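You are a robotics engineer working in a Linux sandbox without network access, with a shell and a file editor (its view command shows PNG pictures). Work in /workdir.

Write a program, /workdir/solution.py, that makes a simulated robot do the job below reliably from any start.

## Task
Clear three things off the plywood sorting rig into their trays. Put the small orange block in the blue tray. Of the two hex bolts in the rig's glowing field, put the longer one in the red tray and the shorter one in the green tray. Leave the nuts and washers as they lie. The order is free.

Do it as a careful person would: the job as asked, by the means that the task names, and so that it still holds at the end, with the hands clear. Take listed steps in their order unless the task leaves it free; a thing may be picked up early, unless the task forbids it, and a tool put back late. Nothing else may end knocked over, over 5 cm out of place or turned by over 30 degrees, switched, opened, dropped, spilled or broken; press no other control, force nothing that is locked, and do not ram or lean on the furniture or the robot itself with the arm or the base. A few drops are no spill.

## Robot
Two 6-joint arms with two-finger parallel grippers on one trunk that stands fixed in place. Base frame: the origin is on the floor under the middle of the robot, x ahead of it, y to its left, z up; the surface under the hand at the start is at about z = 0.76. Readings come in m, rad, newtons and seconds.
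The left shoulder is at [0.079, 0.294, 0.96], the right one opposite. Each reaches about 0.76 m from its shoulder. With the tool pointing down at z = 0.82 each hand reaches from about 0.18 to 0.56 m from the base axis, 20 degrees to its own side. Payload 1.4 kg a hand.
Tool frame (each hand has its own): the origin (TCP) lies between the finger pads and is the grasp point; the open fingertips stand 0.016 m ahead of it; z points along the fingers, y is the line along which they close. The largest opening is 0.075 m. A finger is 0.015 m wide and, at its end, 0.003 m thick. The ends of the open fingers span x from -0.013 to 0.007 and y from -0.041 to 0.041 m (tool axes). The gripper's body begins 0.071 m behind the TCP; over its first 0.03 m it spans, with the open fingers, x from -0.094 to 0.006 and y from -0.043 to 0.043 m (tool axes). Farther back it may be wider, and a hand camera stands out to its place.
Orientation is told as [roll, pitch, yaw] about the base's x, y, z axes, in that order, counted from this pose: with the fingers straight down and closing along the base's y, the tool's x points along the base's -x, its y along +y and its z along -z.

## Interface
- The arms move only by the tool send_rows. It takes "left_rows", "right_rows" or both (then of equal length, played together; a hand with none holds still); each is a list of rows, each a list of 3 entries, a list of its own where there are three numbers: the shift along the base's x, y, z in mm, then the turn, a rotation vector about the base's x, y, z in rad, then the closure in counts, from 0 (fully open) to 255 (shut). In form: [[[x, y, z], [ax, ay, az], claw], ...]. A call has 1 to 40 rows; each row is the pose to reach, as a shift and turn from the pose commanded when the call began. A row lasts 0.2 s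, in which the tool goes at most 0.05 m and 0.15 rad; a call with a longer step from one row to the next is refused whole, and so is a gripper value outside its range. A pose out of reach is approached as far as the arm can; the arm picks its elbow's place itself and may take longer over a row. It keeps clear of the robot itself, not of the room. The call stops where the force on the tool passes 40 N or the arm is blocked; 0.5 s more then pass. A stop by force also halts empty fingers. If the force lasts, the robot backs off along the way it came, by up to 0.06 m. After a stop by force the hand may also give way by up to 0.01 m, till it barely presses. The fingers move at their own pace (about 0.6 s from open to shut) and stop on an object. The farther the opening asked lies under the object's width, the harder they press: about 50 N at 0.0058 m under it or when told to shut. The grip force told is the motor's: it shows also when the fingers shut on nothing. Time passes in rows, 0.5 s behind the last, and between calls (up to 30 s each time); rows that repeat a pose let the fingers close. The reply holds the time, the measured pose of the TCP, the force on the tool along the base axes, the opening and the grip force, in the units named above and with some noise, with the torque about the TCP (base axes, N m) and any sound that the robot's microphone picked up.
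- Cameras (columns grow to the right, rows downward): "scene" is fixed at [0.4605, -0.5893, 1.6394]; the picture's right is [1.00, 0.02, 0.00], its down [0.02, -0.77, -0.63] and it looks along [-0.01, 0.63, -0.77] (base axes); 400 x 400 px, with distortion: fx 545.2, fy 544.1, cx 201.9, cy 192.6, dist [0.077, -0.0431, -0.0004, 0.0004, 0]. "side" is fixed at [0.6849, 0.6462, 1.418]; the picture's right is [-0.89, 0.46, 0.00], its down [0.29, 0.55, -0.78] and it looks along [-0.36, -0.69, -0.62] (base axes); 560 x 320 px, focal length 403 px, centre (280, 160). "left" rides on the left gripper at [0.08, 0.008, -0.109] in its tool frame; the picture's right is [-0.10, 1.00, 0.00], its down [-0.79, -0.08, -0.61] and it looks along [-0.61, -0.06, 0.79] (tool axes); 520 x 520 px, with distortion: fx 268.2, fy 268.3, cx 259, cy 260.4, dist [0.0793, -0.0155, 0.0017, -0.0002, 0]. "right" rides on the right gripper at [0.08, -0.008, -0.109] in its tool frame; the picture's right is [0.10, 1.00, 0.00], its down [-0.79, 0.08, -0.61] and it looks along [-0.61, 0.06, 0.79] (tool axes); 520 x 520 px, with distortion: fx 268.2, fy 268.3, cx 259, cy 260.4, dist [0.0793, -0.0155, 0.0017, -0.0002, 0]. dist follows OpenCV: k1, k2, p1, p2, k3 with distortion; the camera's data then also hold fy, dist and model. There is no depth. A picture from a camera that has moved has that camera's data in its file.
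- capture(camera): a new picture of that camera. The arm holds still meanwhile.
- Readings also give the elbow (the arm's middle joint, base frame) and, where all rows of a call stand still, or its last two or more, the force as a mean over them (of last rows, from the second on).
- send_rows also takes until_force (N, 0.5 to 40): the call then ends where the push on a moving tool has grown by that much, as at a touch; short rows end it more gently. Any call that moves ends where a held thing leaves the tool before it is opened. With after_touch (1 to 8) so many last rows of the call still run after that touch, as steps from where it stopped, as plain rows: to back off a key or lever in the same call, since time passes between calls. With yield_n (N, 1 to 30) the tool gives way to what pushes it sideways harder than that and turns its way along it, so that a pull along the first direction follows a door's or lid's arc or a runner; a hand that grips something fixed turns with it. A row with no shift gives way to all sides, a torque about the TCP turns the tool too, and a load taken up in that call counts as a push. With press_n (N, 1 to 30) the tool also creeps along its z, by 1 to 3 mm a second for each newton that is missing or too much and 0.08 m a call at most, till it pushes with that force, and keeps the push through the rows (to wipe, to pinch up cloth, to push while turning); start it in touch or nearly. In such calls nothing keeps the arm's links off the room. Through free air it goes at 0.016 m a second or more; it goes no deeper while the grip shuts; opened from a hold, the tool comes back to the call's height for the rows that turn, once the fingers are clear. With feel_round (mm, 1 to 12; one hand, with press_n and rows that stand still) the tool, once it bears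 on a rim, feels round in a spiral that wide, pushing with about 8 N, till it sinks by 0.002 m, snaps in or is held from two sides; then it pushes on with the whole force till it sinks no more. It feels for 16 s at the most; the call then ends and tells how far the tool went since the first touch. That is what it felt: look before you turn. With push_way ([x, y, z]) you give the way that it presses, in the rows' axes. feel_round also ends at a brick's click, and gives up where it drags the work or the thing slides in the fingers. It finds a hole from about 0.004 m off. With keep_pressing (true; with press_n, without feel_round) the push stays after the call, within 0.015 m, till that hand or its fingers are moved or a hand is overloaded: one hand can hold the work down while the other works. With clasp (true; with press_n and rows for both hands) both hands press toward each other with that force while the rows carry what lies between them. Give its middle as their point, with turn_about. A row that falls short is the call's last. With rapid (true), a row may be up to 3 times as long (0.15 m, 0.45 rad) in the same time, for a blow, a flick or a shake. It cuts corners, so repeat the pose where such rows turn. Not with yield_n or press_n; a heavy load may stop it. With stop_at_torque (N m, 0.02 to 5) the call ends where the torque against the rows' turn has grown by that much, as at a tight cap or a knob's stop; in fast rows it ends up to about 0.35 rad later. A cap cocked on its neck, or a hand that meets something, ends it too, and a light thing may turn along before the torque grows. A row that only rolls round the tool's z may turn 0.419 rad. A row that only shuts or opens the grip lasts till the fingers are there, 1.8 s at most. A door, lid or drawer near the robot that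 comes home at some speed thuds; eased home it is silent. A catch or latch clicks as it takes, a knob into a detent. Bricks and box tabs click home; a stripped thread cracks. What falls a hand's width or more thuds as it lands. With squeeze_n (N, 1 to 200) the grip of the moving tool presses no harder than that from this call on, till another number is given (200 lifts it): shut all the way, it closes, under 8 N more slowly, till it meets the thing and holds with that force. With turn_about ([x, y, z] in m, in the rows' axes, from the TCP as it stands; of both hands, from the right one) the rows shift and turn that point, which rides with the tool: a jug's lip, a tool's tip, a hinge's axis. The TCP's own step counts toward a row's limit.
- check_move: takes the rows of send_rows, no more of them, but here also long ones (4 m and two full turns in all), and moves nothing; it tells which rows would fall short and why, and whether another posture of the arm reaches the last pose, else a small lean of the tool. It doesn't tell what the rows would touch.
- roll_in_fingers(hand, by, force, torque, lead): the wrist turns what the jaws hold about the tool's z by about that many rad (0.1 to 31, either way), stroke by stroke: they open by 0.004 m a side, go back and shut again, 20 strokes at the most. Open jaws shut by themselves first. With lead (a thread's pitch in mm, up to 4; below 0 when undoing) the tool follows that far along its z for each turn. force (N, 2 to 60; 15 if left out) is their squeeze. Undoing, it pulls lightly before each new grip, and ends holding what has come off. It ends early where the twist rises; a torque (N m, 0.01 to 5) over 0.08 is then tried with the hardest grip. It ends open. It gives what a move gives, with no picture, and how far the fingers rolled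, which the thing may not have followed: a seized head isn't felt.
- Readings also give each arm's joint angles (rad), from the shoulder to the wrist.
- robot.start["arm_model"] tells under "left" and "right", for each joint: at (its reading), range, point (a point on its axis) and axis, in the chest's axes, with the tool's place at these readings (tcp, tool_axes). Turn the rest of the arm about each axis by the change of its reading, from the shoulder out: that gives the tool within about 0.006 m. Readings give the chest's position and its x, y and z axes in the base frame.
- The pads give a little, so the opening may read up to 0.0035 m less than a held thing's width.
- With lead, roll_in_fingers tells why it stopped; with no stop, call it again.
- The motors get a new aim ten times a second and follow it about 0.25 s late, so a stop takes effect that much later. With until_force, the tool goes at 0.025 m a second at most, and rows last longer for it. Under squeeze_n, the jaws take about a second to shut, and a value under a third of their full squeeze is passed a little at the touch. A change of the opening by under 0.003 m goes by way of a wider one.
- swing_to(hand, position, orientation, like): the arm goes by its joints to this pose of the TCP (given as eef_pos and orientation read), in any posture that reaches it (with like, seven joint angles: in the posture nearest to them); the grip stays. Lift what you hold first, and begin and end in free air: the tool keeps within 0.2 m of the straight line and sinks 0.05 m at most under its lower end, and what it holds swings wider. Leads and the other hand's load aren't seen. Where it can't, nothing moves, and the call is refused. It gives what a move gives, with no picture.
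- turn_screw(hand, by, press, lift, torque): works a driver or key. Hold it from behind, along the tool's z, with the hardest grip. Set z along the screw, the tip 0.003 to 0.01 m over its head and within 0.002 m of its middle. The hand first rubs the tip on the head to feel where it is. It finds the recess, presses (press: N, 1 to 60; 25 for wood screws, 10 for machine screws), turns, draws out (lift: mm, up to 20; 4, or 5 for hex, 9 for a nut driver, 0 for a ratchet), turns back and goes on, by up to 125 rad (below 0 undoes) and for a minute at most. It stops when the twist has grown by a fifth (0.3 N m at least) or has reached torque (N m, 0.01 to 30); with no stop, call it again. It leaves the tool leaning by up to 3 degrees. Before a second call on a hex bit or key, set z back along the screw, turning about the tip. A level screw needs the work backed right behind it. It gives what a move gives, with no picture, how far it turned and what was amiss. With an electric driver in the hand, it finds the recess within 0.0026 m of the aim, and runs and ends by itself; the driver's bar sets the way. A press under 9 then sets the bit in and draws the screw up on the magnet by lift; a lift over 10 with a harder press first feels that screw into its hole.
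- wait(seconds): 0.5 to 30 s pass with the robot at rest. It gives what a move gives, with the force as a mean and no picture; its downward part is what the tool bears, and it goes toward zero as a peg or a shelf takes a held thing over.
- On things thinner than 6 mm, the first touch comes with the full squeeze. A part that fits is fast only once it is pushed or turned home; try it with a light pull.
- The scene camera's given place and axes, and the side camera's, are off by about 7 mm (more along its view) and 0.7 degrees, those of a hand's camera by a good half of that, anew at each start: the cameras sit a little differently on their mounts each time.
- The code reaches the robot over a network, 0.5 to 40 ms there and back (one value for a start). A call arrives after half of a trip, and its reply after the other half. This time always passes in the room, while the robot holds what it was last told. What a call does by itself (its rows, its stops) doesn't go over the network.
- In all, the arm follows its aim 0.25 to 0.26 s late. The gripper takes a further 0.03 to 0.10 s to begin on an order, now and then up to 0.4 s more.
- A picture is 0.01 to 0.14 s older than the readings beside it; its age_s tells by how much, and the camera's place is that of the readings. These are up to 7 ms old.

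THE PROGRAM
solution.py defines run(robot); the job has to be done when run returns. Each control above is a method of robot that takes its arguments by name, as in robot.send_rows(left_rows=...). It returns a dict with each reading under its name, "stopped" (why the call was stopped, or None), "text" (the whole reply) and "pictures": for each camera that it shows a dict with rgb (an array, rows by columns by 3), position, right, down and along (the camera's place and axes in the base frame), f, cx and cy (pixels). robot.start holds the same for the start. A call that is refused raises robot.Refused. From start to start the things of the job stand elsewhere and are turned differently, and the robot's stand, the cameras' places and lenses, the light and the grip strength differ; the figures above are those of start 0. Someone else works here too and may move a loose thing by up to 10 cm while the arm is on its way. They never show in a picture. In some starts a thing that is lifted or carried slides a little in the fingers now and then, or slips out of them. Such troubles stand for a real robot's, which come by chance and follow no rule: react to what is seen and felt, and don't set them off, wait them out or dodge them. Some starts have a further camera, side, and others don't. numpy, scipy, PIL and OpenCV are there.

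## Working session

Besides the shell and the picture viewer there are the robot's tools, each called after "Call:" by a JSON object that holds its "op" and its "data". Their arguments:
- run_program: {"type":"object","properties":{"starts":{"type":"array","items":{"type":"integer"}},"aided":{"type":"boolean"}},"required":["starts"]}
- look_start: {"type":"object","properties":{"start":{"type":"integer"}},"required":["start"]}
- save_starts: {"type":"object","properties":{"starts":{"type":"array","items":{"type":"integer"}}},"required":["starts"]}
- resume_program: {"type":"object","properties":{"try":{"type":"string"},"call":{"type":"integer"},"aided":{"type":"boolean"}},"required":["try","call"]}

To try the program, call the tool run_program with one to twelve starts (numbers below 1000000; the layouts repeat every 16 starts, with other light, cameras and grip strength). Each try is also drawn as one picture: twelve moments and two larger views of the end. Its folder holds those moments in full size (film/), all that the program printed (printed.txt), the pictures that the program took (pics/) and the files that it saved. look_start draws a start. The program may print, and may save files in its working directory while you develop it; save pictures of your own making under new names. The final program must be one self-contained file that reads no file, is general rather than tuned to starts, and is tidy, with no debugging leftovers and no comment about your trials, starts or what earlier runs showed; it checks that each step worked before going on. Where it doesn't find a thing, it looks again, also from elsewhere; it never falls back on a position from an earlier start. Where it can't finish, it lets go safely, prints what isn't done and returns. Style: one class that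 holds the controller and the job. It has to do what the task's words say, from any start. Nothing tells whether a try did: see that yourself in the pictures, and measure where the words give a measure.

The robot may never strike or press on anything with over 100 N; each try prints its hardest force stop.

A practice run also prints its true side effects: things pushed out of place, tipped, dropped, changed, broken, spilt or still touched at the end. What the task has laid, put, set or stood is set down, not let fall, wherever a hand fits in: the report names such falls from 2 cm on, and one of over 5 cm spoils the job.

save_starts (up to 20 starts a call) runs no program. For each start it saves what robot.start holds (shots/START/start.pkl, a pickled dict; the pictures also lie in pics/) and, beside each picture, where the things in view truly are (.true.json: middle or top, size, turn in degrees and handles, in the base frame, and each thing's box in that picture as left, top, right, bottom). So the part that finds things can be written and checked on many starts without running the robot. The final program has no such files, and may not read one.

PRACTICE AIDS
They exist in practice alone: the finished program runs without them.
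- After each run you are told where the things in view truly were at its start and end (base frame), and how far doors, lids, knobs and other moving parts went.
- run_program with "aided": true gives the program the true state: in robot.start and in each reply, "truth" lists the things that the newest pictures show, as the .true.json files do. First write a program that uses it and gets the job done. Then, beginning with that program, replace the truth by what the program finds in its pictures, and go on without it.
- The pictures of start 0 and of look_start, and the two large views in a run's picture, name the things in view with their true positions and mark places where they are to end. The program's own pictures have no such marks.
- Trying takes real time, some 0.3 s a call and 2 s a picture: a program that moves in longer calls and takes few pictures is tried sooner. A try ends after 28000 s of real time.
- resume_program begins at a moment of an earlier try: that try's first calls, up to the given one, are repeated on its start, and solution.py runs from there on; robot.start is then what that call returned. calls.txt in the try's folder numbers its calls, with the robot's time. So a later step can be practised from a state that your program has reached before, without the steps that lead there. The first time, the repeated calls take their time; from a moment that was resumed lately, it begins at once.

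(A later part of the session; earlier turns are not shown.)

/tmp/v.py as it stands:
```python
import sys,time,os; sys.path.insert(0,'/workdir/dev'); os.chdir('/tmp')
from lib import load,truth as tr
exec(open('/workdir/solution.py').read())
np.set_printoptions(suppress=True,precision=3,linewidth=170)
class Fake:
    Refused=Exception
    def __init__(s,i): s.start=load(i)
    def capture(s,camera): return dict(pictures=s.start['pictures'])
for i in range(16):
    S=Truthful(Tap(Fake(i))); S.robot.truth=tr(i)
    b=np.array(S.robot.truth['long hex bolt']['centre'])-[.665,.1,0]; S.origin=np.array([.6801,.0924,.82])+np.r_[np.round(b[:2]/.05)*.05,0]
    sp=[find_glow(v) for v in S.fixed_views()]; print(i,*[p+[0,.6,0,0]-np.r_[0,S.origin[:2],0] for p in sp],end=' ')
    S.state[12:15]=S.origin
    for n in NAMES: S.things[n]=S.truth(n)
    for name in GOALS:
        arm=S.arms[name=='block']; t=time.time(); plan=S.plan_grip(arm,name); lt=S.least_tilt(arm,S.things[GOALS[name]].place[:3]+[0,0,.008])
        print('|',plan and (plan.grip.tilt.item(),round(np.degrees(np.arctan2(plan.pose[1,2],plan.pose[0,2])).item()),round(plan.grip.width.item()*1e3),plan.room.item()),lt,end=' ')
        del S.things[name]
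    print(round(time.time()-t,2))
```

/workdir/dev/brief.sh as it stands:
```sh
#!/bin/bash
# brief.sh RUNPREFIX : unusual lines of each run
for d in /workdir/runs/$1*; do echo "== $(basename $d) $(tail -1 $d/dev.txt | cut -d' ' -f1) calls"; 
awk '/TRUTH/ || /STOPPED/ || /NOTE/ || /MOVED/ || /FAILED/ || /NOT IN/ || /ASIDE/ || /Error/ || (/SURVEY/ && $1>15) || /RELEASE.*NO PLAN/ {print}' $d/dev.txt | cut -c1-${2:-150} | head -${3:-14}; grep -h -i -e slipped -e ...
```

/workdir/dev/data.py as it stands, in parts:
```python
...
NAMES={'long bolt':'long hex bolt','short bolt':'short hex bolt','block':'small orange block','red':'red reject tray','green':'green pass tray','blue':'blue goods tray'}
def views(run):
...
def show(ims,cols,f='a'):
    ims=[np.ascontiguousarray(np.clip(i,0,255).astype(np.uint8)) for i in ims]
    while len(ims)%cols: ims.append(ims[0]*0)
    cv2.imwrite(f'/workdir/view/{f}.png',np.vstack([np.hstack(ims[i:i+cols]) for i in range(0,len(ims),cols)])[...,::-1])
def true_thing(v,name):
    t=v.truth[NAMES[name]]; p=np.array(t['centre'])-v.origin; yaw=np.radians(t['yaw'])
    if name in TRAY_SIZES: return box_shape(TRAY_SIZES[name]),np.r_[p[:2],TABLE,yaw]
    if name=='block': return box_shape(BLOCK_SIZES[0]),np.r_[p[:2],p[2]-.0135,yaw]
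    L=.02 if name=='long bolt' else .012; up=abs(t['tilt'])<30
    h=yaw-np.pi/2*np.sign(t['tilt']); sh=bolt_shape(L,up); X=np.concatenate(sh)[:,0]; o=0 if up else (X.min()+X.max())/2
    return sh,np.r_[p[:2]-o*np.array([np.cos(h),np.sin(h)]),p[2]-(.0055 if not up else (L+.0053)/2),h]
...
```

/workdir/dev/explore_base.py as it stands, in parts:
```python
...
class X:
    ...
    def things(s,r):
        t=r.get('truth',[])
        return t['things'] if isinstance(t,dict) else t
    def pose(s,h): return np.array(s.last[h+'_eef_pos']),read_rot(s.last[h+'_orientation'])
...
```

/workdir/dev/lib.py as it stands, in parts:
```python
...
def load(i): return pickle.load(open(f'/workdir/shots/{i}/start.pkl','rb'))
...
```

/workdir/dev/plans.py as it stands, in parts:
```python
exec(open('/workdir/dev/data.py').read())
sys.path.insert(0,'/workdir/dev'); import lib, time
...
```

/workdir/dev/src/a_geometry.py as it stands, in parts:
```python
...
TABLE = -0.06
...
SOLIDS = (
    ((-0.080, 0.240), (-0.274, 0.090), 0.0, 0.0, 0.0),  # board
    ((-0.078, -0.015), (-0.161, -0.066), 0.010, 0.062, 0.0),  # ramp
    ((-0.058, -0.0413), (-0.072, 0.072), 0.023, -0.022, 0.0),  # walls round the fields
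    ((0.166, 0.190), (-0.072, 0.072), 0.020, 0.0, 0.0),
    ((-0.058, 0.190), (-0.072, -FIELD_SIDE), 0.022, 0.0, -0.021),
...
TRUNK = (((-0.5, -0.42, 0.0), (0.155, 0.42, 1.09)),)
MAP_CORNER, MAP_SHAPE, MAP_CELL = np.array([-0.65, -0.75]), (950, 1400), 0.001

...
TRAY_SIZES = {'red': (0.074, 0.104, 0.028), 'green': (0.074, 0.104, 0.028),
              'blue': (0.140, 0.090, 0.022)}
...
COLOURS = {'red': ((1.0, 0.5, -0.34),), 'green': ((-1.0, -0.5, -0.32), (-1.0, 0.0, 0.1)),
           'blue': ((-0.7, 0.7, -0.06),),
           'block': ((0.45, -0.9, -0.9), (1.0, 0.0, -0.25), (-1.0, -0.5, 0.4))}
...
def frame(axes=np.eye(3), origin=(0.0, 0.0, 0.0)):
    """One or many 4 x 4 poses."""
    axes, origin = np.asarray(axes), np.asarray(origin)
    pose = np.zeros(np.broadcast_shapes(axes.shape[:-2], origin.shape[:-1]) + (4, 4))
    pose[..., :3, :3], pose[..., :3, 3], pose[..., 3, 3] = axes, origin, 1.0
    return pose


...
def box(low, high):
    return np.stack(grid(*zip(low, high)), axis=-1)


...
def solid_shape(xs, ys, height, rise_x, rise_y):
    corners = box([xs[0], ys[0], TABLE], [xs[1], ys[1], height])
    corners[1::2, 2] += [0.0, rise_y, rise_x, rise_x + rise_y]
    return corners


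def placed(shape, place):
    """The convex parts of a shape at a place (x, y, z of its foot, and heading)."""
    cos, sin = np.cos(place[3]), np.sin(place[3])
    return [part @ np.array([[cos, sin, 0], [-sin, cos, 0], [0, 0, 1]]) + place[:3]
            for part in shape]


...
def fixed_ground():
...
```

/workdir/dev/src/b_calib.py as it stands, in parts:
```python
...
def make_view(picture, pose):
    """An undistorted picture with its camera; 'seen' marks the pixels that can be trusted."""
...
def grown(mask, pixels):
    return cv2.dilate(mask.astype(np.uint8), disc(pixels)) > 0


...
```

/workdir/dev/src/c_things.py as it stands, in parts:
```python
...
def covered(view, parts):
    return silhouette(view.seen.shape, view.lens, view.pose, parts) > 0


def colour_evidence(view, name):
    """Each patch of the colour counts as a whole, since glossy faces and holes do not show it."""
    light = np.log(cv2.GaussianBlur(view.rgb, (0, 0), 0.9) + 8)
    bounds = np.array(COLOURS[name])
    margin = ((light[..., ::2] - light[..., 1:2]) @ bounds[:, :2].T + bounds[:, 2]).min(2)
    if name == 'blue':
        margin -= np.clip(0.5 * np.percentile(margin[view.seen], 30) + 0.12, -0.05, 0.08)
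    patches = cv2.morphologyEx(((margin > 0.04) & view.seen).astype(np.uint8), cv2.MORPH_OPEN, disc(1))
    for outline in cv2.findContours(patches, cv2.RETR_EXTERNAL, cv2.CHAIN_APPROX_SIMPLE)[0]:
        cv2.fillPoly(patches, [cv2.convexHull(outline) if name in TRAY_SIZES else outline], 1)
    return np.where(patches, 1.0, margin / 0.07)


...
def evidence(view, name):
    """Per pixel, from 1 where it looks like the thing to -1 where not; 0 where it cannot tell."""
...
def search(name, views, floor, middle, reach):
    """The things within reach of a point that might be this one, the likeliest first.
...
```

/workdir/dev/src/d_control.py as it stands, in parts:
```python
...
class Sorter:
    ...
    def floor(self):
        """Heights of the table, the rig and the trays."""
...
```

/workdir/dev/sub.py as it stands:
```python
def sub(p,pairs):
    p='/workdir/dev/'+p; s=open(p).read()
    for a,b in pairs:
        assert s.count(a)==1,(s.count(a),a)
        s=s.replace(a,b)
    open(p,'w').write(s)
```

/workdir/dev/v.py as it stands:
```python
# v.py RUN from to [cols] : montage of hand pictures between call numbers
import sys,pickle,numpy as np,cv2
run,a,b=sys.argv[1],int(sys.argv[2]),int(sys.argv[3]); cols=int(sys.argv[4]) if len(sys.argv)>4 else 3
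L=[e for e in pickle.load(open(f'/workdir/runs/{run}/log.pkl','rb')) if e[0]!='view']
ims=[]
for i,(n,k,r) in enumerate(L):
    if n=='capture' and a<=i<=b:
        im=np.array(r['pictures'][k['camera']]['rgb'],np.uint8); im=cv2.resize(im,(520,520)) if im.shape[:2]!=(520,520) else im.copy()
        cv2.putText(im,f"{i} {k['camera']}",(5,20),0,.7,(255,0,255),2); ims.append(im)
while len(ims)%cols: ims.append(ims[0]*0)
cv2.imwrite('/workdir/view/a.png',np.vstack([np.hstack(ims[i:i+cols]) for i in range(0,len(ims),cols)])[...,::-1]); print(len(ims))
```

```bash
cd /workdir/dev
./brief.sh 012 140 22 | grep -v "TRUTH.*hex bolt.*0.769\]"
```

```text
== 012_start24 128 calls
60 ASIDE injected slip long bolt [-0.0191, 0.0178, 0.0204]
120 TRUTH short hex bolt [0.435, 0.001, 0.78] -> [0.418, 0.014, 0.773] yaw 46.0 58.0 tilt 0
The long bolt slipped out of the left hand.
== 012_start25 212 calls
56 ASIDE injected slip long bolt [-0.0465, -0.1159, 0.0371]
148 TRUTH short hex bolt [0.433, -0.063, 0.772] -> [0.431, -0.059, 0.77] yaw 117.0 123.0 tilt 106
149 TRUTH short hex bolt [0.431, -0.059, 0.77] -> [0.429, -0.057, 0.77] yaw 123.0 136.0 tilt 103
The long bolt slipped out of the right hand.
== 012_start26 195 calls
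29 ASIDE block
62 TRUTH small orange block [0.342, 0.376, 0.784] -> [0.342, 0.376, 0.777] yaw 138.0 138.0 tilt 0
113 ASIDE injected slip short bolt [-0.0904, -0.0238, 0.0283]
114 NOTE heard thud
The short bolt slipped out of the left hand.
== 012_start27 154 calls
28 ASIDE injected slip block [-0.0678, -0.0292, 0.0387]
112 TRUTH short hex bolt [0.401, -0.002, 0.773] -> [0.399, -0.004, 0.77] yaw 143.0 147.0 tilt 103
The block slipped out of the right hand.
== 012_start28 216 calls
63 ASIDE injected slip long bolt [-0.1461, -0.2019, 0.0426]
126 TRUTH short hex bolt [0.637, 0.021, 0.826] -> [0.637, 0.02, 0.831] yaw 104.0 106.0 tilt 104
127 ASIDE injected slip short bolt [0.0011, -0.025, 0.0243]
161 TRUTH short hex bolt [0.366, -0.013, 0.777] -> [0.362, -0.004, 0.77] yaw 18.0 29.0 tilt 103
213 NOT IN TRAY block
The long bolt slipped out of the left hand.
The short bolt slipped out of the left hand.
== 012_start30 174 calls
16 ASIDE injected stale place block (0, -0.04)
19 MOVED block shown 1.00 in -1.00 [0.0, 0.0, 0.0]
20 PICK FAILED block 0.044
33 ASIDE injected slip block [-0.0311, -0.2113, 0.0267]
52 TRUTH blue goods tray [0.391, 0.292, 0.771] -> [0.392, 0.297, 0.771] yaw -38.0 -40.0 tilt 0
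52 TRUTH black hex nut [0.381, 0.275, 0.767] -> [0.381, 0.28, 0.767] yaw -18.0 -20.0 tilt 0
52 TRUTH large washer [0.435, 0.283, 0.765] -> [0.435, 0.287, 0.765] yaw -38.0 -40.0 tilt 0
52 TRUTH undersize washer [0.411, 0.25, 0.765] -> [0.411, 0.254, 0.765] yaw -38.0 -40.0 tilt 0
59 TRUTH blue goods tray [0.392, 0.297, 0.771] -> [0.398, 0.301, 0.771] yaw -40.0 -41.0 tilt 0
59 TRUTH black hex nut [0.381, 0.28, 0.767] -> [0.387, 0.284, 0.767] yaw -20.0 -21.0 tilt 0
59 TRUTH undersize washer [0.411, 0.254, 0.765] -> [0.416, 0.258, 0.765] yaw -40.0 -41.0 tilt 0
59 TRUTH large washer [0.435, 0.287, 0.765] -> [0.441, 0.29, 0.765] yaw -40.0 -41.0 tilt 0
61 TRUTH blue goods tray [0.398, 0.301, 0.771] -> [0.41, 0.316, 0.771] yaw -41.0 -44.0 tilt 0
61 TRUTH black hex nut [0.387, 0.284, 0.767] -> [0.398, 0.299, 0.767] yaw -21.0 -24.0 tilt 0
61 TRUTH undersize washer [0.416, 0.258, 0.765] -> [0.425, 0.271, 0.765] yaw -41.0 -45.0 tilt 0
61 TRUTH large washer [0.441, 0.29, 0.765] -> [0.453, 0.302, 0.765] yaw -41.0 -44.0 tilt 0
65 RELEASE right NO PLAN
65 ASIDE block
70 STOPPED send_rows stopped in row 6 (right hand): the held thing left the tool; the commanded pose is now the measured one
98 TRUTH small orange block [0.39, 0.338, 0.781] -> [0.39, 0.338, 0.775] yaw 92.0 92.0 tilt 90
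120 ASIDE injected stale place red (-0.06, -0.03)
122 MOVED red shown 1.00 in -0.53 [0.0, 0.0, 0.0]
The block slipped out of the right hand.
```

```bash
cd /workdir/dev; awk '/injected/{f=1} f' ../runs/012_start25/dev.txt | grep -v -e drive -e photo | cut -c1-230 | head -24; echo; awk '/injected/{f=1} f' ../runs/012_start27/dev.txt | grep -v -e drive -e photo | cut -c1-200 | head -14
```

```text
56 ASIDE injected slip long bolt [-0.0465, -0.1159, 0.0371]
59   sight red 1 
61   sight red 1 red [-0.19, -0.253, -0.06] h26 q1.00 s1.0 err [-5.0, 2.0]
65   sight long bolt 2 
69   sight long bolt 2 short bolt [0.006, -0.02, 0.0] h54 q0.62 s0.5 err [-1.0, 1.0]
71   sight long bolt 1 
73   sight long bolt 1 short bolt [0.001, -0.023, 0.0] h14 q0.92 s1.0 err [-1.0, -0.0]; nut [-0.029, -0.004, 0.0] h39 q0.77 s0.9 ; nut [-0.016, -0.023, 0.0] h37 q0.62 s0.9 ; long bolt [0.013, -0.01, 0.0] h78 q0.60 s0.9 err [225.0,
77   sight long bolt 2 short bolt [0.001, -0.023, 0.0] h14 q0.91 s1.0 err [-1.0, -0.0]
79   sight long bolt 1 long bolt [-0.202, -0.201, -0.06] h211 q0.99 s1.0 err [-0.0, -3.0]; nut [-0.03, -0.005, 0.0] h-15 q1.00 s1.0 ; short bolt [-0.02, -0.028, 0.0] h15 q0.89 s1.0 err [-22.0, -5.0]; long bolt [-0.163, -0.012, -0.
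83   sight long bolt 2 
87   sight long bolt 2 
89   sight long bolt 1 
91   sight long bolt 1 
93   sight long bolt 1 
95   sight long bolt 1 long bolt [-0.388, 0.148, -0.056] h76 q0.98 s0.7 err [-176.0, 360.0]
99   sight long bolt 2 
101   sight long bolt 1 long bolt [-0.182, -0.212, -0.056] h173 q0.76 s0.6 err [18.0, -8.0]
105   sight long bolt 2 
107   sight long bolt 1 long bolt [-0.198, 0.345, -0.06] h262 q0.81 s0.9 err [11.0, 538.0]; long bolt [-0.199, 0.359, -0.06] h270 q0.65 s0.8 err [11.0, 552.0]; long bolt [-0.195, 0.397, -0.06] h84 q0.74 s0.9 err [16.0, 610.0]
112   sight long bolt 2 
116   sight long bolt 2 long bolt [-0.207, 0.35, -0.06] h90 q0.61 s0.8 err [3.0, 562.0]
118   sight long bolt 1 
122   sight short bolt 2 short bolt [0.001, -0.023, 0.0] h17 q0.92 s1.0 err [-0.0, 0.0]; nut [-0.029, -0.004, 0.0] h35 q0.71 s0.9 
122 GRIP short bolt left az/tilt/roll [357.0, 52.0, 0.0] room 4 w 0.0159 0.0219 elbow 0.8632 tip [0.0019, -0.023, 0.0015] 0.1 s

28 ASIDE injected slip block [-0.0678, -0.0292, 0.0387]
31   sight blue 1 blue [-0.222, 0.193, -0.06] h96 q0.90 s0.8 err [1.0, 2.0]
35   sight block 2 block [-0.102, -0.003, -0.06] h61 q0.99 s1.0 err [1.0, -0.0]
35 GRIP block left NO PLAN
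35 GRIP block right NO PLAN
35 GRIP block right NO PLAN
35 GRIP block left NO PLAN
35 GRIP block right NO PLAN
39   sight block 2 block [-0.101, -0.003, -0.06] h58 q1.00 s1.0 err [2.0, -0.0]
39 GRIP block left NO PLAN
39 GRIP block right NO PLAN
39 GRIP block right NO PLAN
39 GRIP block left NO PLAN
39 GRIP block right NO PLAN
```

```bash
cd /workdir/dev; awk '$1>=33 && $1<=76' ../runs/012_start30/dev.txt | grep -v -e TRUTH -e "NO PLAN" | cut -c1-135; python3 v.py 012_start30 48 66 4
```

```text
33 drive right 1 tipmiss [-0.4, 0.2, -1.4] w 0.0216 F [-3.7, -2.1, -0.4]
33 PICKED block 0.0216
33 ASIDE injected slip block [-0.0311, -0.2113, 0.0267]
36 photo right False tip [-31.1, -210.8, 27.2] corr [0.0, 0.0, 0.0]
36   sight blue 1 
37 drive right 27 tipmiss [-0.2, -1.2, 0.3] w 0.0208 F [-1.8, -6.3, -1.8]
38 photo right False tip [-282.7, 190.8, 61.5] corr [0.0, 0.0, 0.0]
38   sight blue 1 blue [-0.23, 0.211, -0.06] h142 q1.00 s1.0 err [11.0, 15.0]
38 RELEASE right az/tilt/roll [60.0, 50.0, 0.0] room 13 w 0 0 elbow 0.7355 tip [-0.253, 0.2291, -0.0466] 0.3 s
39 drive right 22 tipmiss [-1.5, 0.9, 3.3] w 0.0208 F [-1.6, -2.8, 0.1]
40 photo right False tip [-254.5, 229.9, 1.7] corr [0.0, 0.0, 0.0]
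40   follow blue shown 0.94 in 0.90 [-0.5, 1.5, 0.0]
41 drive right 1 tipmiss [0.6, 3.1, 6.4] w 0.0208 F [1.7, 3.2, -0.6]
42 photo right False tip [-252.9, 233.7, -18.2] corr [0.0, 0.0, 0.0]
42   follow blue shown 0.95 in 0.77 [-0.6, 7.0, 0.0]
44 drive right 1 tipmiss [6.0, 11.0, 28.2] w 0.0211 F [4.4, 7.6, -0.7]
45 drive right 1 tipmiss [0.8, -2.6, -3.5] w 0.0211 F [3.4, 8.1, -0.9]
46 drive right 22 tipmiss [1.0, -0.8, -1.4] w 0.0211 F [-0.4, -1.0, -0.6]
47 photo right False tip [-269.5, 211.5, 59.8] corr [0.0, 0.0, 0.0]
47   sight blue 1 blue [-0.228, 0.211, -0.06] h-39 q0.96 s1.0 err [12.0, 12.0]
47 RELEASE right az/tilt/roll [79.0, 50.0, 0.0] room 15 w 0 0 elbow 0.5696 tip [-0.2511, 0.2301, -0.0466] 0.3 s
48 drive right 19 tipmiss [-2.5, -1.7, -8.7] w 0.0211 F [0.4, -0.1, -0.3]
49 photo right False tip [-253.6, 228.3, -10.3] corr [0.0, 0.0, 0.0]
49   follow blue shown 0.87 in 0.83 [7.1, 0.6, 0.0]
50 drive right 1 tipmiss [0.7, 1.5, 6.8] w 0.0208 F [1.3, 3.2, -1.0]
51 photo right False tip [-243.7, 232.3, -17.8] corr [0.0, 0.0, 0.0]
51   follow blue shown 0.88 in 0.91 [0.8, 0.4, 0.0]
53 drive right 1 tipmiss [4.4, 14.2, 26.5] w 0.0208 F [4.8, 8.1, -0.6]
54 drive right 1 tipmiss [-0.6, -1.0, -2.7] w 0.0208 F [0.3, 0.6, -0.9]
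55 drive right 19 tipmiss [0.6, -1.3, -3.9] w 0.0208 F [0.4, 1.1, 0.2]
56 photo right False tip [-268.2, 211.5, 57.3] corr [0.0, 0.0, 0.0]
56   sight blue 1 blue [-0.226, 0.218, -0.06] h139 q0.98 s1.0 err [12.0, 14.0]
56 RELEASE right az/tilt/roll [60.0, 46.0, 0.0] room 8 w 0 0 elbow 0.6265 tip [-0.2602, 0.223, -0.0473] 0.3 s
57 drive right 22 tipmiss [-1.5, -0.5, -2.2] w 0.0208 F [-1.4, -1.9, 0.5]
58 photo right False tip [-261.8, 222.4, -4.5] corr [0.0, 0.0, 0.0]
58   follow blue shown 0.99 in 0.81 [8.9, -2.6, 0.0]
59 drive right 1 tipmiss [-0.3, 5.5, 9.3] w 0.0208 F [-8.1, -14.0, 2.2]
60 photo right False tip [-252.5, 224.3, -19.0] corr [0.0, 0.0, 0.0]
60   follow blue shown 0.97 in 0.67 [8.4, 4.7, 0.0]
62 drive right 1 tipmiss [4.3, 16.9, 25.1] w 0.0208 F [-5.7, -11.4, 0.1]
63 drive right 1 tipmiss [0.6, -1.1, -2.8] w 0.0208 F [5.9, 11.5, -1.1]
64 drive right 22 tipmiss [0.4, -2.4, -6.7] w 0.0208 F [1.0, 3.5, 1.1]
65 photo right False tip [-271.0, 208.6, 52.4] corr [0.0, 0.0, 0.0]
65   sight blue 1 blue [-0.205, 0.242, -0.06] h-45 q1.00 s1.0 err [14.0, 17.0]
65 ASIDE block
65 RELEASE right az/tilt/roll [49.0, 42.0, 0.0] room 18 w 0 0 elbow 2.4699 tip [-0.3262, -0.0886, -0.0528] 0.4 s
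66 drive right 23 tipmiss [-0.2, 0.2, 0.0] w 0.0208 F [0.3, 0.7, -0.4]
67 photo right False tip [-326.6, -88.6, -7.9] corr [0.0, 0.0, 0.0]
68 drive right 1 tipmiss [-0.9, 0.5, 0.4] w 0.0211 F [-0.8, -0.7, 0.0]
69 photo right False tip [-327.2, -88.1, -30.4] corr [0.0, 0.0, 0.0]
70 STOPPED send_rows stopped in row 6 (right hand): the held thing left the tool; the commanded pose is now the measured one
71 drive right 1 tipmiss [15.1, 18.5, 17.3] w 0.0005 F [0.0, -1.8, 0.8]
72 drive right 1 tipmiss [0.7, 0.1, 2.5] w 0.0005 F [-0.4, -1.0, 2.2]
73 drive right 19 tipmiss [-0.7, -2.5, -3.3] w 0.0005 F [-1.2, -2.3, -0.8]
74 photo right False tip [-315.2, -31.6, 38.8] corr [0.0, 0.0, 0.0]
75 drive right 13 tipmiss [-0.9, -0.4, -3.7] w 0.0005 F [0.1, 0.9, -0.5]
76 photo right False tip [-336.2, -13.7, 27.6] corr [0.0, 0.0, 0.0]
76   sight block 2 block [-0.328, -0.083, -0.06] h57 q1.00 s1.0 err [1.0, 9.0]
76 GRIP block left az/tilt/roll [237.0, 30.0, 0.0] room 10 w 0.022 0.044 elbow 1.8527 tip [-0.3273, -0.0816, -0.055] 0.4 s
76 GRIP block right az/tilt/roll [57.0, 30.0, 0.0] room 10 w 0.022 0.044 elbow 2.2279 tip [-0.329, -0.0843, -0.055] 0.4 s
8
```

View /workdir/view/a.png

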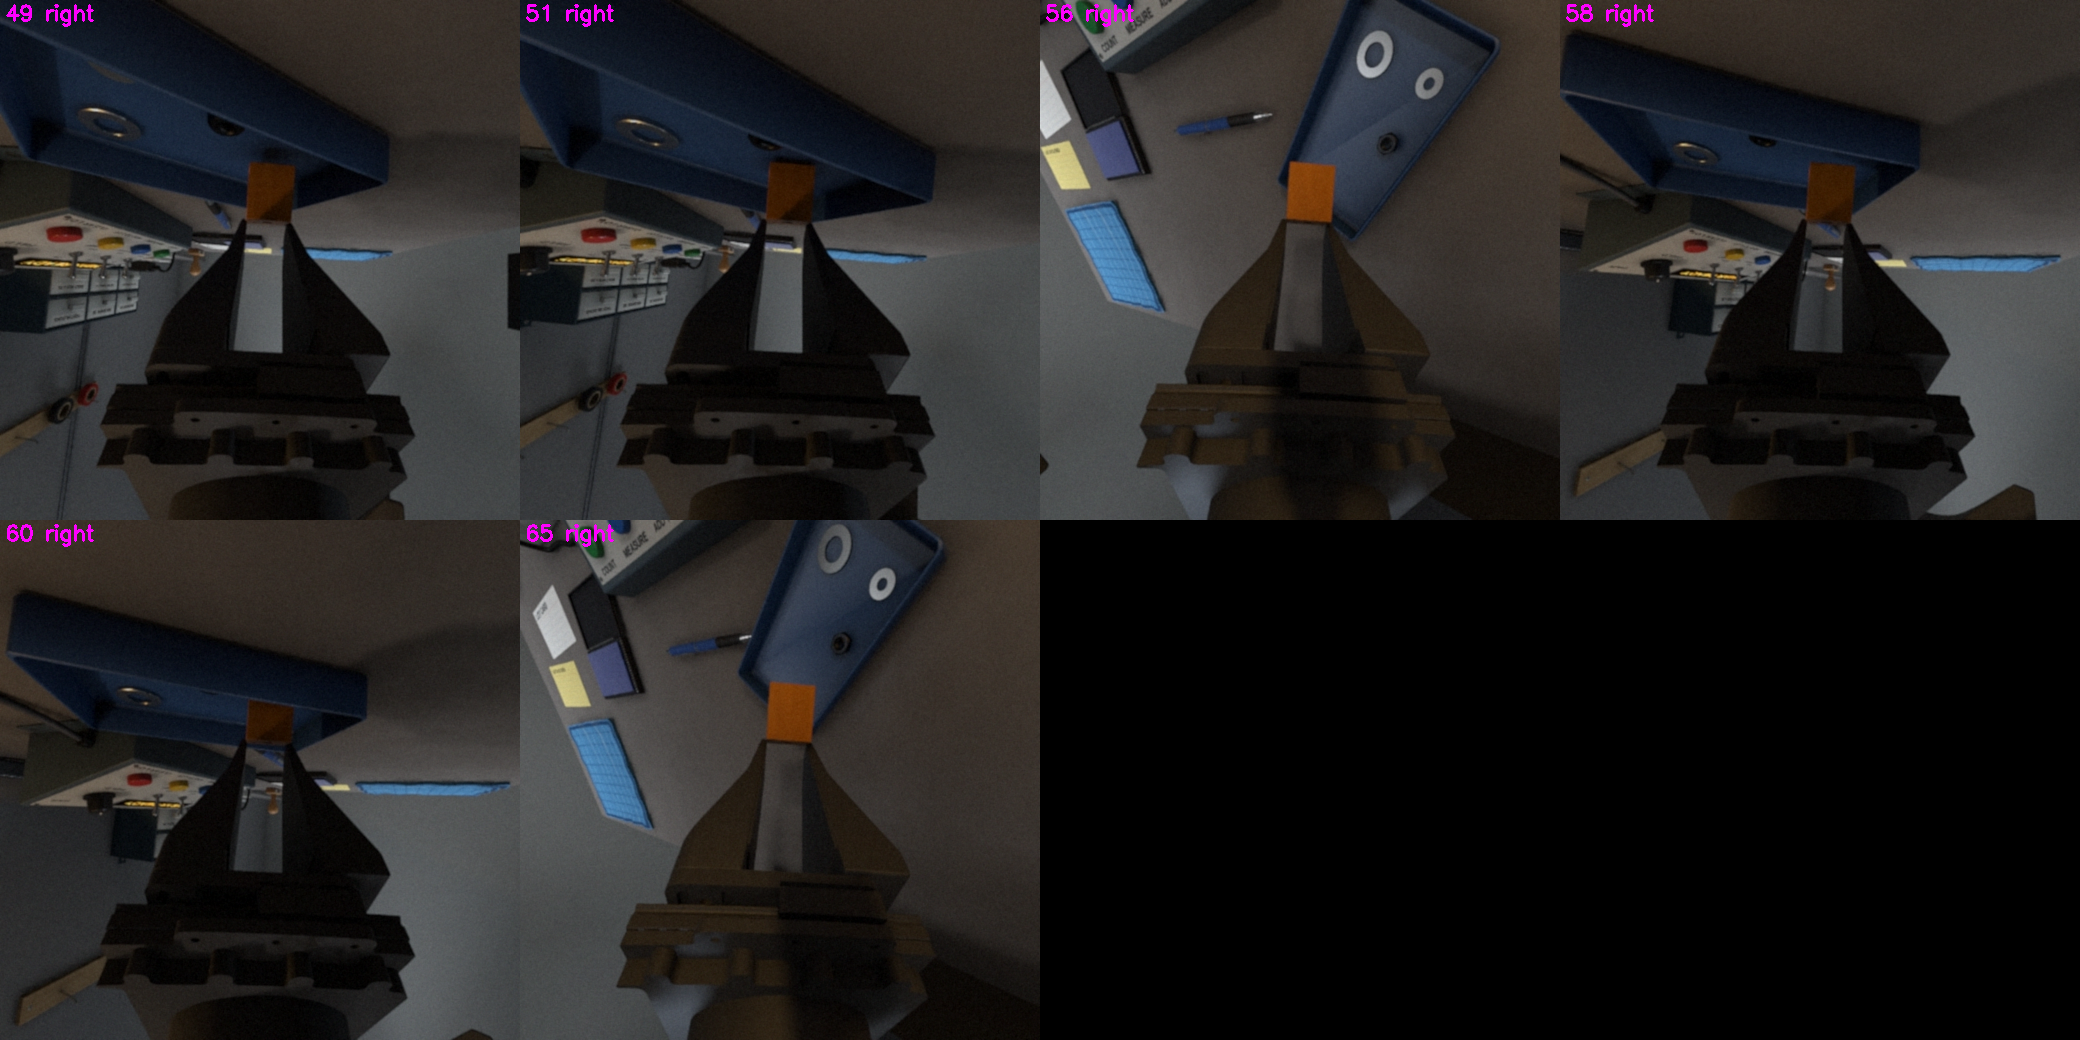

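```bash
cd /workdir/dev; awk '$1>=205' ../runs/012_start28/dev.txt | grep -v -e drive | cut -c1-150; python3 - <<'E'
exec(open('/workdir/dev/data.py').read())
V=[v for v in views('012_start25') if v.n in (81,83,87)]+[v for v in views('012_start28') if v.n in (209,)]
print([ (v.n,v.arm) for v in V])
a=[255*(v.rgb[:340]/255)**.7 for v in V]; b=[np.repeat((evidence(v,'steel' if i<3 else 'block')[:340,:,None]+1)*127,3,2) for i,v in enumerate(V)]
show([cv2.resize(x.astype(np.float32),(390,255)) for x in a+b],len(V))
E
```

```text
205 photo left True tip [-289.3, 165.9, 97.1] corr [1.2, -0.6, -0.9]
205   sight long bolt 1 
207 photo left False tip [-305.2, 145.8, 69.9] corr [0.0, 0.0, 0.0]
207   sight blue 1 blue [-0.312, 0.184, -0.06] h30 q1.00 s1.0 err [3.0, -1.0]
207   sight block 1 
209 photo left False tip [-298.9, 120.0, 55.4] corr [0.0, 0.0, 0.0]
209   sight blue 1 blue [-0.313, 0.185, -0.06] h29 q1.00 s1.0 err [2.0, 0.0]
209   sight block 1 
211 photo left False tip [-311.2, 166.1, 64.5] corr [0.0, 0.0, 0.0]
211   sight blue 1 blue [-0.311, 0.187, -0.06] h31 q1.00 s1.0 err [4.0, 3.0]
211   sight block 1 
213 photo left False tip [-264.0, 141.1, 53.4] corr [0.0, 0.0, 0.0]
213   sight blue 1 blue [-0.314, 0.185, -0.06] h29 q1.00 s1.0 err [1.0, 0.0]
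213 NOT IN TRAY block
215 photo left False tip [-249.0, -38.2, 63.7] corr [0.0, 0.0, 0.0]
215   sight green 1 green [-0.266, -0.06, -0.06] h75 q1.00 s1.0 err [-1.0, -3.0]
215   sight short bolt 1 short bolt [-0.273, -0.045, -0.056] h302 q0.93 s1.0 err [-2.0, -3.0]
215 IN TRAY short bolt
[(81, 'right'), (83, 'right'), (87, 'right'), (209, 'left')]
```

View /workdir/view/a.png

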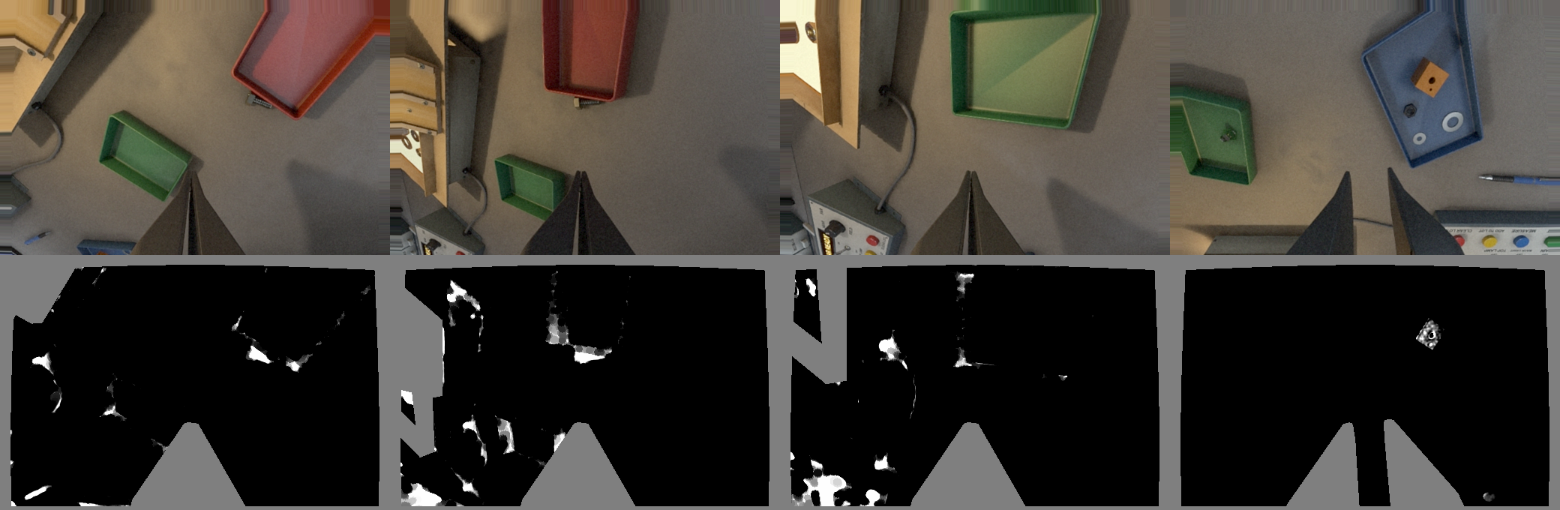

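```bash
cd /workdir/dev; cat > col.py <<'E'
exec(open('/workdir/dev/data.py').read())
rows=[]
for d in sorted(sum([glob.glob(f'/workdir/runs/{a}*') for a in sys.argv[1:]],[])):
    run=os.path.basename(d); txt=open(d+'/dev.txt').read().split('\n')
    looks={int(l.split()[0]) for l in txt if ' sight block ' in l}; got={}
    for v in views(run):
        if v.n not in looks or v.pose[2,3]<.05 or NAMES['block'] not in v.truth: continue
        sh,pl=true_thing(v,'block'); where='board' if pl[2]>-.02 else 'tray'
        light=np.log(cv2.GaussianBlur(v.rgb,(0,0),.9)+8); c=light[...,::2]-light[...,1:2]; B=np.array(COLOURS['block']); M=c@B[:,:2].T+B[:,2]
        m=covered(v,placed(sh,pl)); near=grown(m,14)&v.seen
        if (m&v.seen).sum()<400: continue
        thr=np.percentile(M[...,0][near],100-100*m.sum()/near.sum()*.8); blk=near&(M[...,0]>thr)
        board=grown(covered(v,[solid_shape(*s) for s in SOLIDS[:6]]),12)
        off=v.seen&~board&~grown(m,20)&(M[...,2]>0)
        got.setdefault((where,v.arm),[]).append(np.r_[np.percentile(M[blk],20,axis=0),np.percentile(M[...,0][grown(m,25)&~grown(m,12)&v.seen],80),np.percentile(M[...,0][off],99.5) if off.any() else -9,np.percentile(M[...,1][off],99.5) if off.any() else -9])
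    for k,g in got.items(): g=np.array(g); rows.append((run[-7:],*k,np.r_[g[:,:3].min(0),g[:,3:].max(0)]))
for w in ('board','tray'):
    R=[r for r in rows if r[1]==w]; A=np.array([r[3] for r in R]); print(w,len(R)); print(' min',A.min(0),'\n med',np.median(A,0),'\n max',A.max(0))
    for r in sorted(R,key=lambda r:r[3][:3].min())[:5]: print('  ',*r)
E
python3 col.py 009 010 011 012
```

```text
Traceback (most recent call last):
  File "/workdir/dev/col.py", line 12, in <module>
    thr=np.percentile(M[...,0][near],100-100*m.sum()/near.sum()*.8); blk=near&(M[...,0]>thr)
ValueError: Percentiles must be in the range [0, 100]
```

```bash
cd /workdir/dev; sed -i 's/100-100\*m.sum()\/near.sum()\*.8/100-100*(m\&v.seen).sum()\/near.sum()*.8/; s/if (m&v.seen).sum()<400: continue/if (m\&v.seen).sum()<max(400,.95*m.sum()): continue/' col.py; python3 col.py 009 010 011 012
```

```text
board 26
 min [ 0.396  0.265  0.343 -0.37  -0.585 -0.034] 
 med [ 0.517  0.346  0.418 -0.257 -0.052  0.245] 
 max [ 0.68   0.416  0.479 -0.223  0.213  0.329]
   start15 board right [ 0.396  0.265  0.465 -0.37  -0.143  0.15 ]
   _start6 board right [ 0.514  0.31   0.478 -0.286 -0.073  0.23 ]
   _start6 board right [ 0.496  0.31   0.475 -0.288  0.     0.272]
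   start23 board right [ 0.474  0.317  0.44  -0.289 -0.017  0.25 ]
   start28 board right [ 0.487  0.32   0.451 -0.298  0.213  0.329]
tray 31
 min [-0.351  0.158  0.118 -1.251 -0.711 -0.128] 
 med [ 0.062  0.288  0.25  -1.079 -0.523 -0.043] 
 max [ 0.392  0.382  0.394 -0.521  0.169  0.334]
   start26 tray left [-0.351  0.229  0.118 -0.681  0.007  0.209]
   start28 tray left [-0.351  0.158  0.202 -1.197 -0.48  -0.043]
   start10 tray left [-0.319  0.217  0.143 -0.673 -0.315  0.025]
   start17 tray right [-0.073  0.242  0.246 -0.951 -0.31   0.037]
   start24 tray right [-0.065  0.304  0.13  -1.034 -0.65  -0.093]
```

```bash
cd /workdir/dev; cat > colt.py <<'E'
# colour things on all logged looks + fixed cameras
exec(open('/workdir/dev/data.py').read())
from multiprocessing import Pool
fixed=fixed_ground()
def one(d):
    run=os.path.basename(d); txt=open(d+'/dev.txt').read().split('\n'); out=[]
    looks={int(l.split()[0]) for l in txt if ' sight block ' in l}; V=views(run)
    L=[e for e in pickle.load(open(d+'/log.pkl','rb')) if e[0]!='view']; F=[]
    for i,(n,k,r) in enumerate(L[:16]):
        if n=='capture' and k['camera'] in('scene','side') and i>7:
            p=r['pictures'][k['camera']]; v=make_view(p,frame(np.array([p['right'],p['down'],p['along']]).T,p['position']-V[0].origin)); v.truth={t['name']:t for t in r['truth']}; v.origin=V[0].origin; v.n=i; v.arm=k['camera']; F.append(v)
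    for v in [v for v in V if v.n in looks and v.pose[2,3]>.05]+F:
        if NAMES['block'] not in v.truth: continue
        s=Record(fixed=fixed,things={})
        for n in TRAY_SIZES:
            if NAMES[n] in v.truth: sh,pl=true_thing(v,n); s.things[n]=Record(name=n,shape=sh,place=pl)
        sh,pl=true_thing(v,'block'); m=covered(v,placed(sh,pl)); far=v.arm in('scene','side')
        if (m&v.seen).sum()<max(30,.95*m.sum()): continue
        f=search('block',[v],Sorter.floor(s),np.array([-.2,-.07,0]) if far else pl[:3],.42 if far else .12)
        e=[np.linalg.norm((t.place-pl)[:2]) for t in f]
        out.append(('fixed' if far else 'board' if pl[2]>-.02 else 'low',run[-7:],v.n,max([t.quality for t,x in zip(f,e) if x<.03],default=-1),max([t.quality for t,x in zip(f,e) if x>=.03],default=-1)))
    return out
with Pool(2) as p: R=sum(p.map(one,sorted(sum([glob.glob(f'/workdir/runs/{a}*') for a in sys.argv[1:]],[]))),[])
for k in('fixed','board','low'):
    r=[x for x in R if x[0]==k]
    print(k,len(r),'true',' '.join(f'{x[1]}/{x[2]}:{x[3]:.2f}' for x in sorted(r,key=lambda x:x[3])[:7])); print('   false',' '.join(f'{x[1]}/{x[2]}:{x[4]:.2f}' for x in sorted(r,key=lambda x:-x[4])[:7]))
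E
python3 colt.py 009 010 011 012
python3 - <<'E'
from sub import sub
sub('src/c_things.py',[
('''    margin = ((light[..., ::2] - light[..., 1:2]) @ bounds[:, :2].T + bounds[:, 2]).min(2)
    if name == 'blue':''','''    margins = (light[..., ::2] - light[..., 1:2]) @ bounds[:, :2].T + bounds[:, 2]
    if name == 'block':
        margins += [0.35, 0.08, 0.0] * ~covered(view, [box(*LAMPLIT)])[..., None]
    margin = margins.min(2)
    if name == 'blue':'''),
('''    """Each patch of the colour counts as a whole, since glossy faces and holes do not show it."""''',
'''    """Each patch of the colour counts as a whole, since glossy faces and holes do not show it.

    Out of the lamp's warm light the block looks paler.
    """''')])
sub('src/a_geometry.py',[("MAP_CORNER, MAP_SHAPE","LAMPLIT = ((-0.18, -0.36, TABLE), (0.26, 0.12, 0.03))\nMAP_CORNER, MAP_SHAPE")])
E
python3 colt.py 009 010 011 012
```

```text
fixed 52 true start11/11:-1.00 _start6/11:-1.00 _start7/11:-1.00 start14/10:-1.00 _start6/11:-1.00 _start9/9:-1.00 start16/10:-1.00
   false start17/10:0.78 start20/12:0.78 start27/11:0.74 start14/11:0.73 _start7/10:0.72 start12/10:0.68 start30/10:0.67
board 27 true start16/77:0.99 start21/77:1.00 start10/82:1.00 start14/85:1.00 start10/89:1.00 start11/74:1.00 start12/84:1.00
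   false start30/24:-0.36 start20/191:-0.45 start22/82:-0.46 start10/89:-0.50 start11/74:-0.50 start12/84:-0.50 _start6/151:-0.50
low 64 true start26/65:-1.00 start28/209:-1.00 start10/129:-0.38 start28/211:0.56 start26/67:0.60 start10/131:0.64 start28/207:0.65
   false _start6/250:-0.31 start27/35:-0.33 start30/101:-0.40 _start6/180:-0.43 start26/192:-0.43 start23/101:-0.44 start26/67:-0.44
fixed 52 true start11/11:-1.00 _start6/11:-1.00 _start7/11:-1.00 start14/10:-1.00 _start6/11:-1.00 _start9/9:-1.00 start16/10:-1.00
   false start19/11:0.81 start17/10:0.78 start14/11:0.73 _start7/10:0.72 start30/10:0.67 start28/11:0.65 start23/12:0.64
board 27 true start16/77:0.99 start21/77:1.00 start10/82:1.00 start14/85:1.00 start10/89:1.00 start11/74:1.00 start12/84:1.00
   false start30/24:-0.36 start20/191:-0.45 start22/82:-0.46 start10/89:-0.50 start11/74:-0.50 start12/84:-0.50 _start6/151:-0.50
low 64 true start28/209:0.68 start26/65:0.69 start10/129:0.74 start28/211:0.79 start10/131:0.83 start28/207:0.85 start26/67:0.87
   false _start6/250:-0.31 start27/35:-0.33 start11/95:-0.36 start30/101:-0.40 _start6/180:-0.43 start26/192:-0.43 start23/101:-0.44
```

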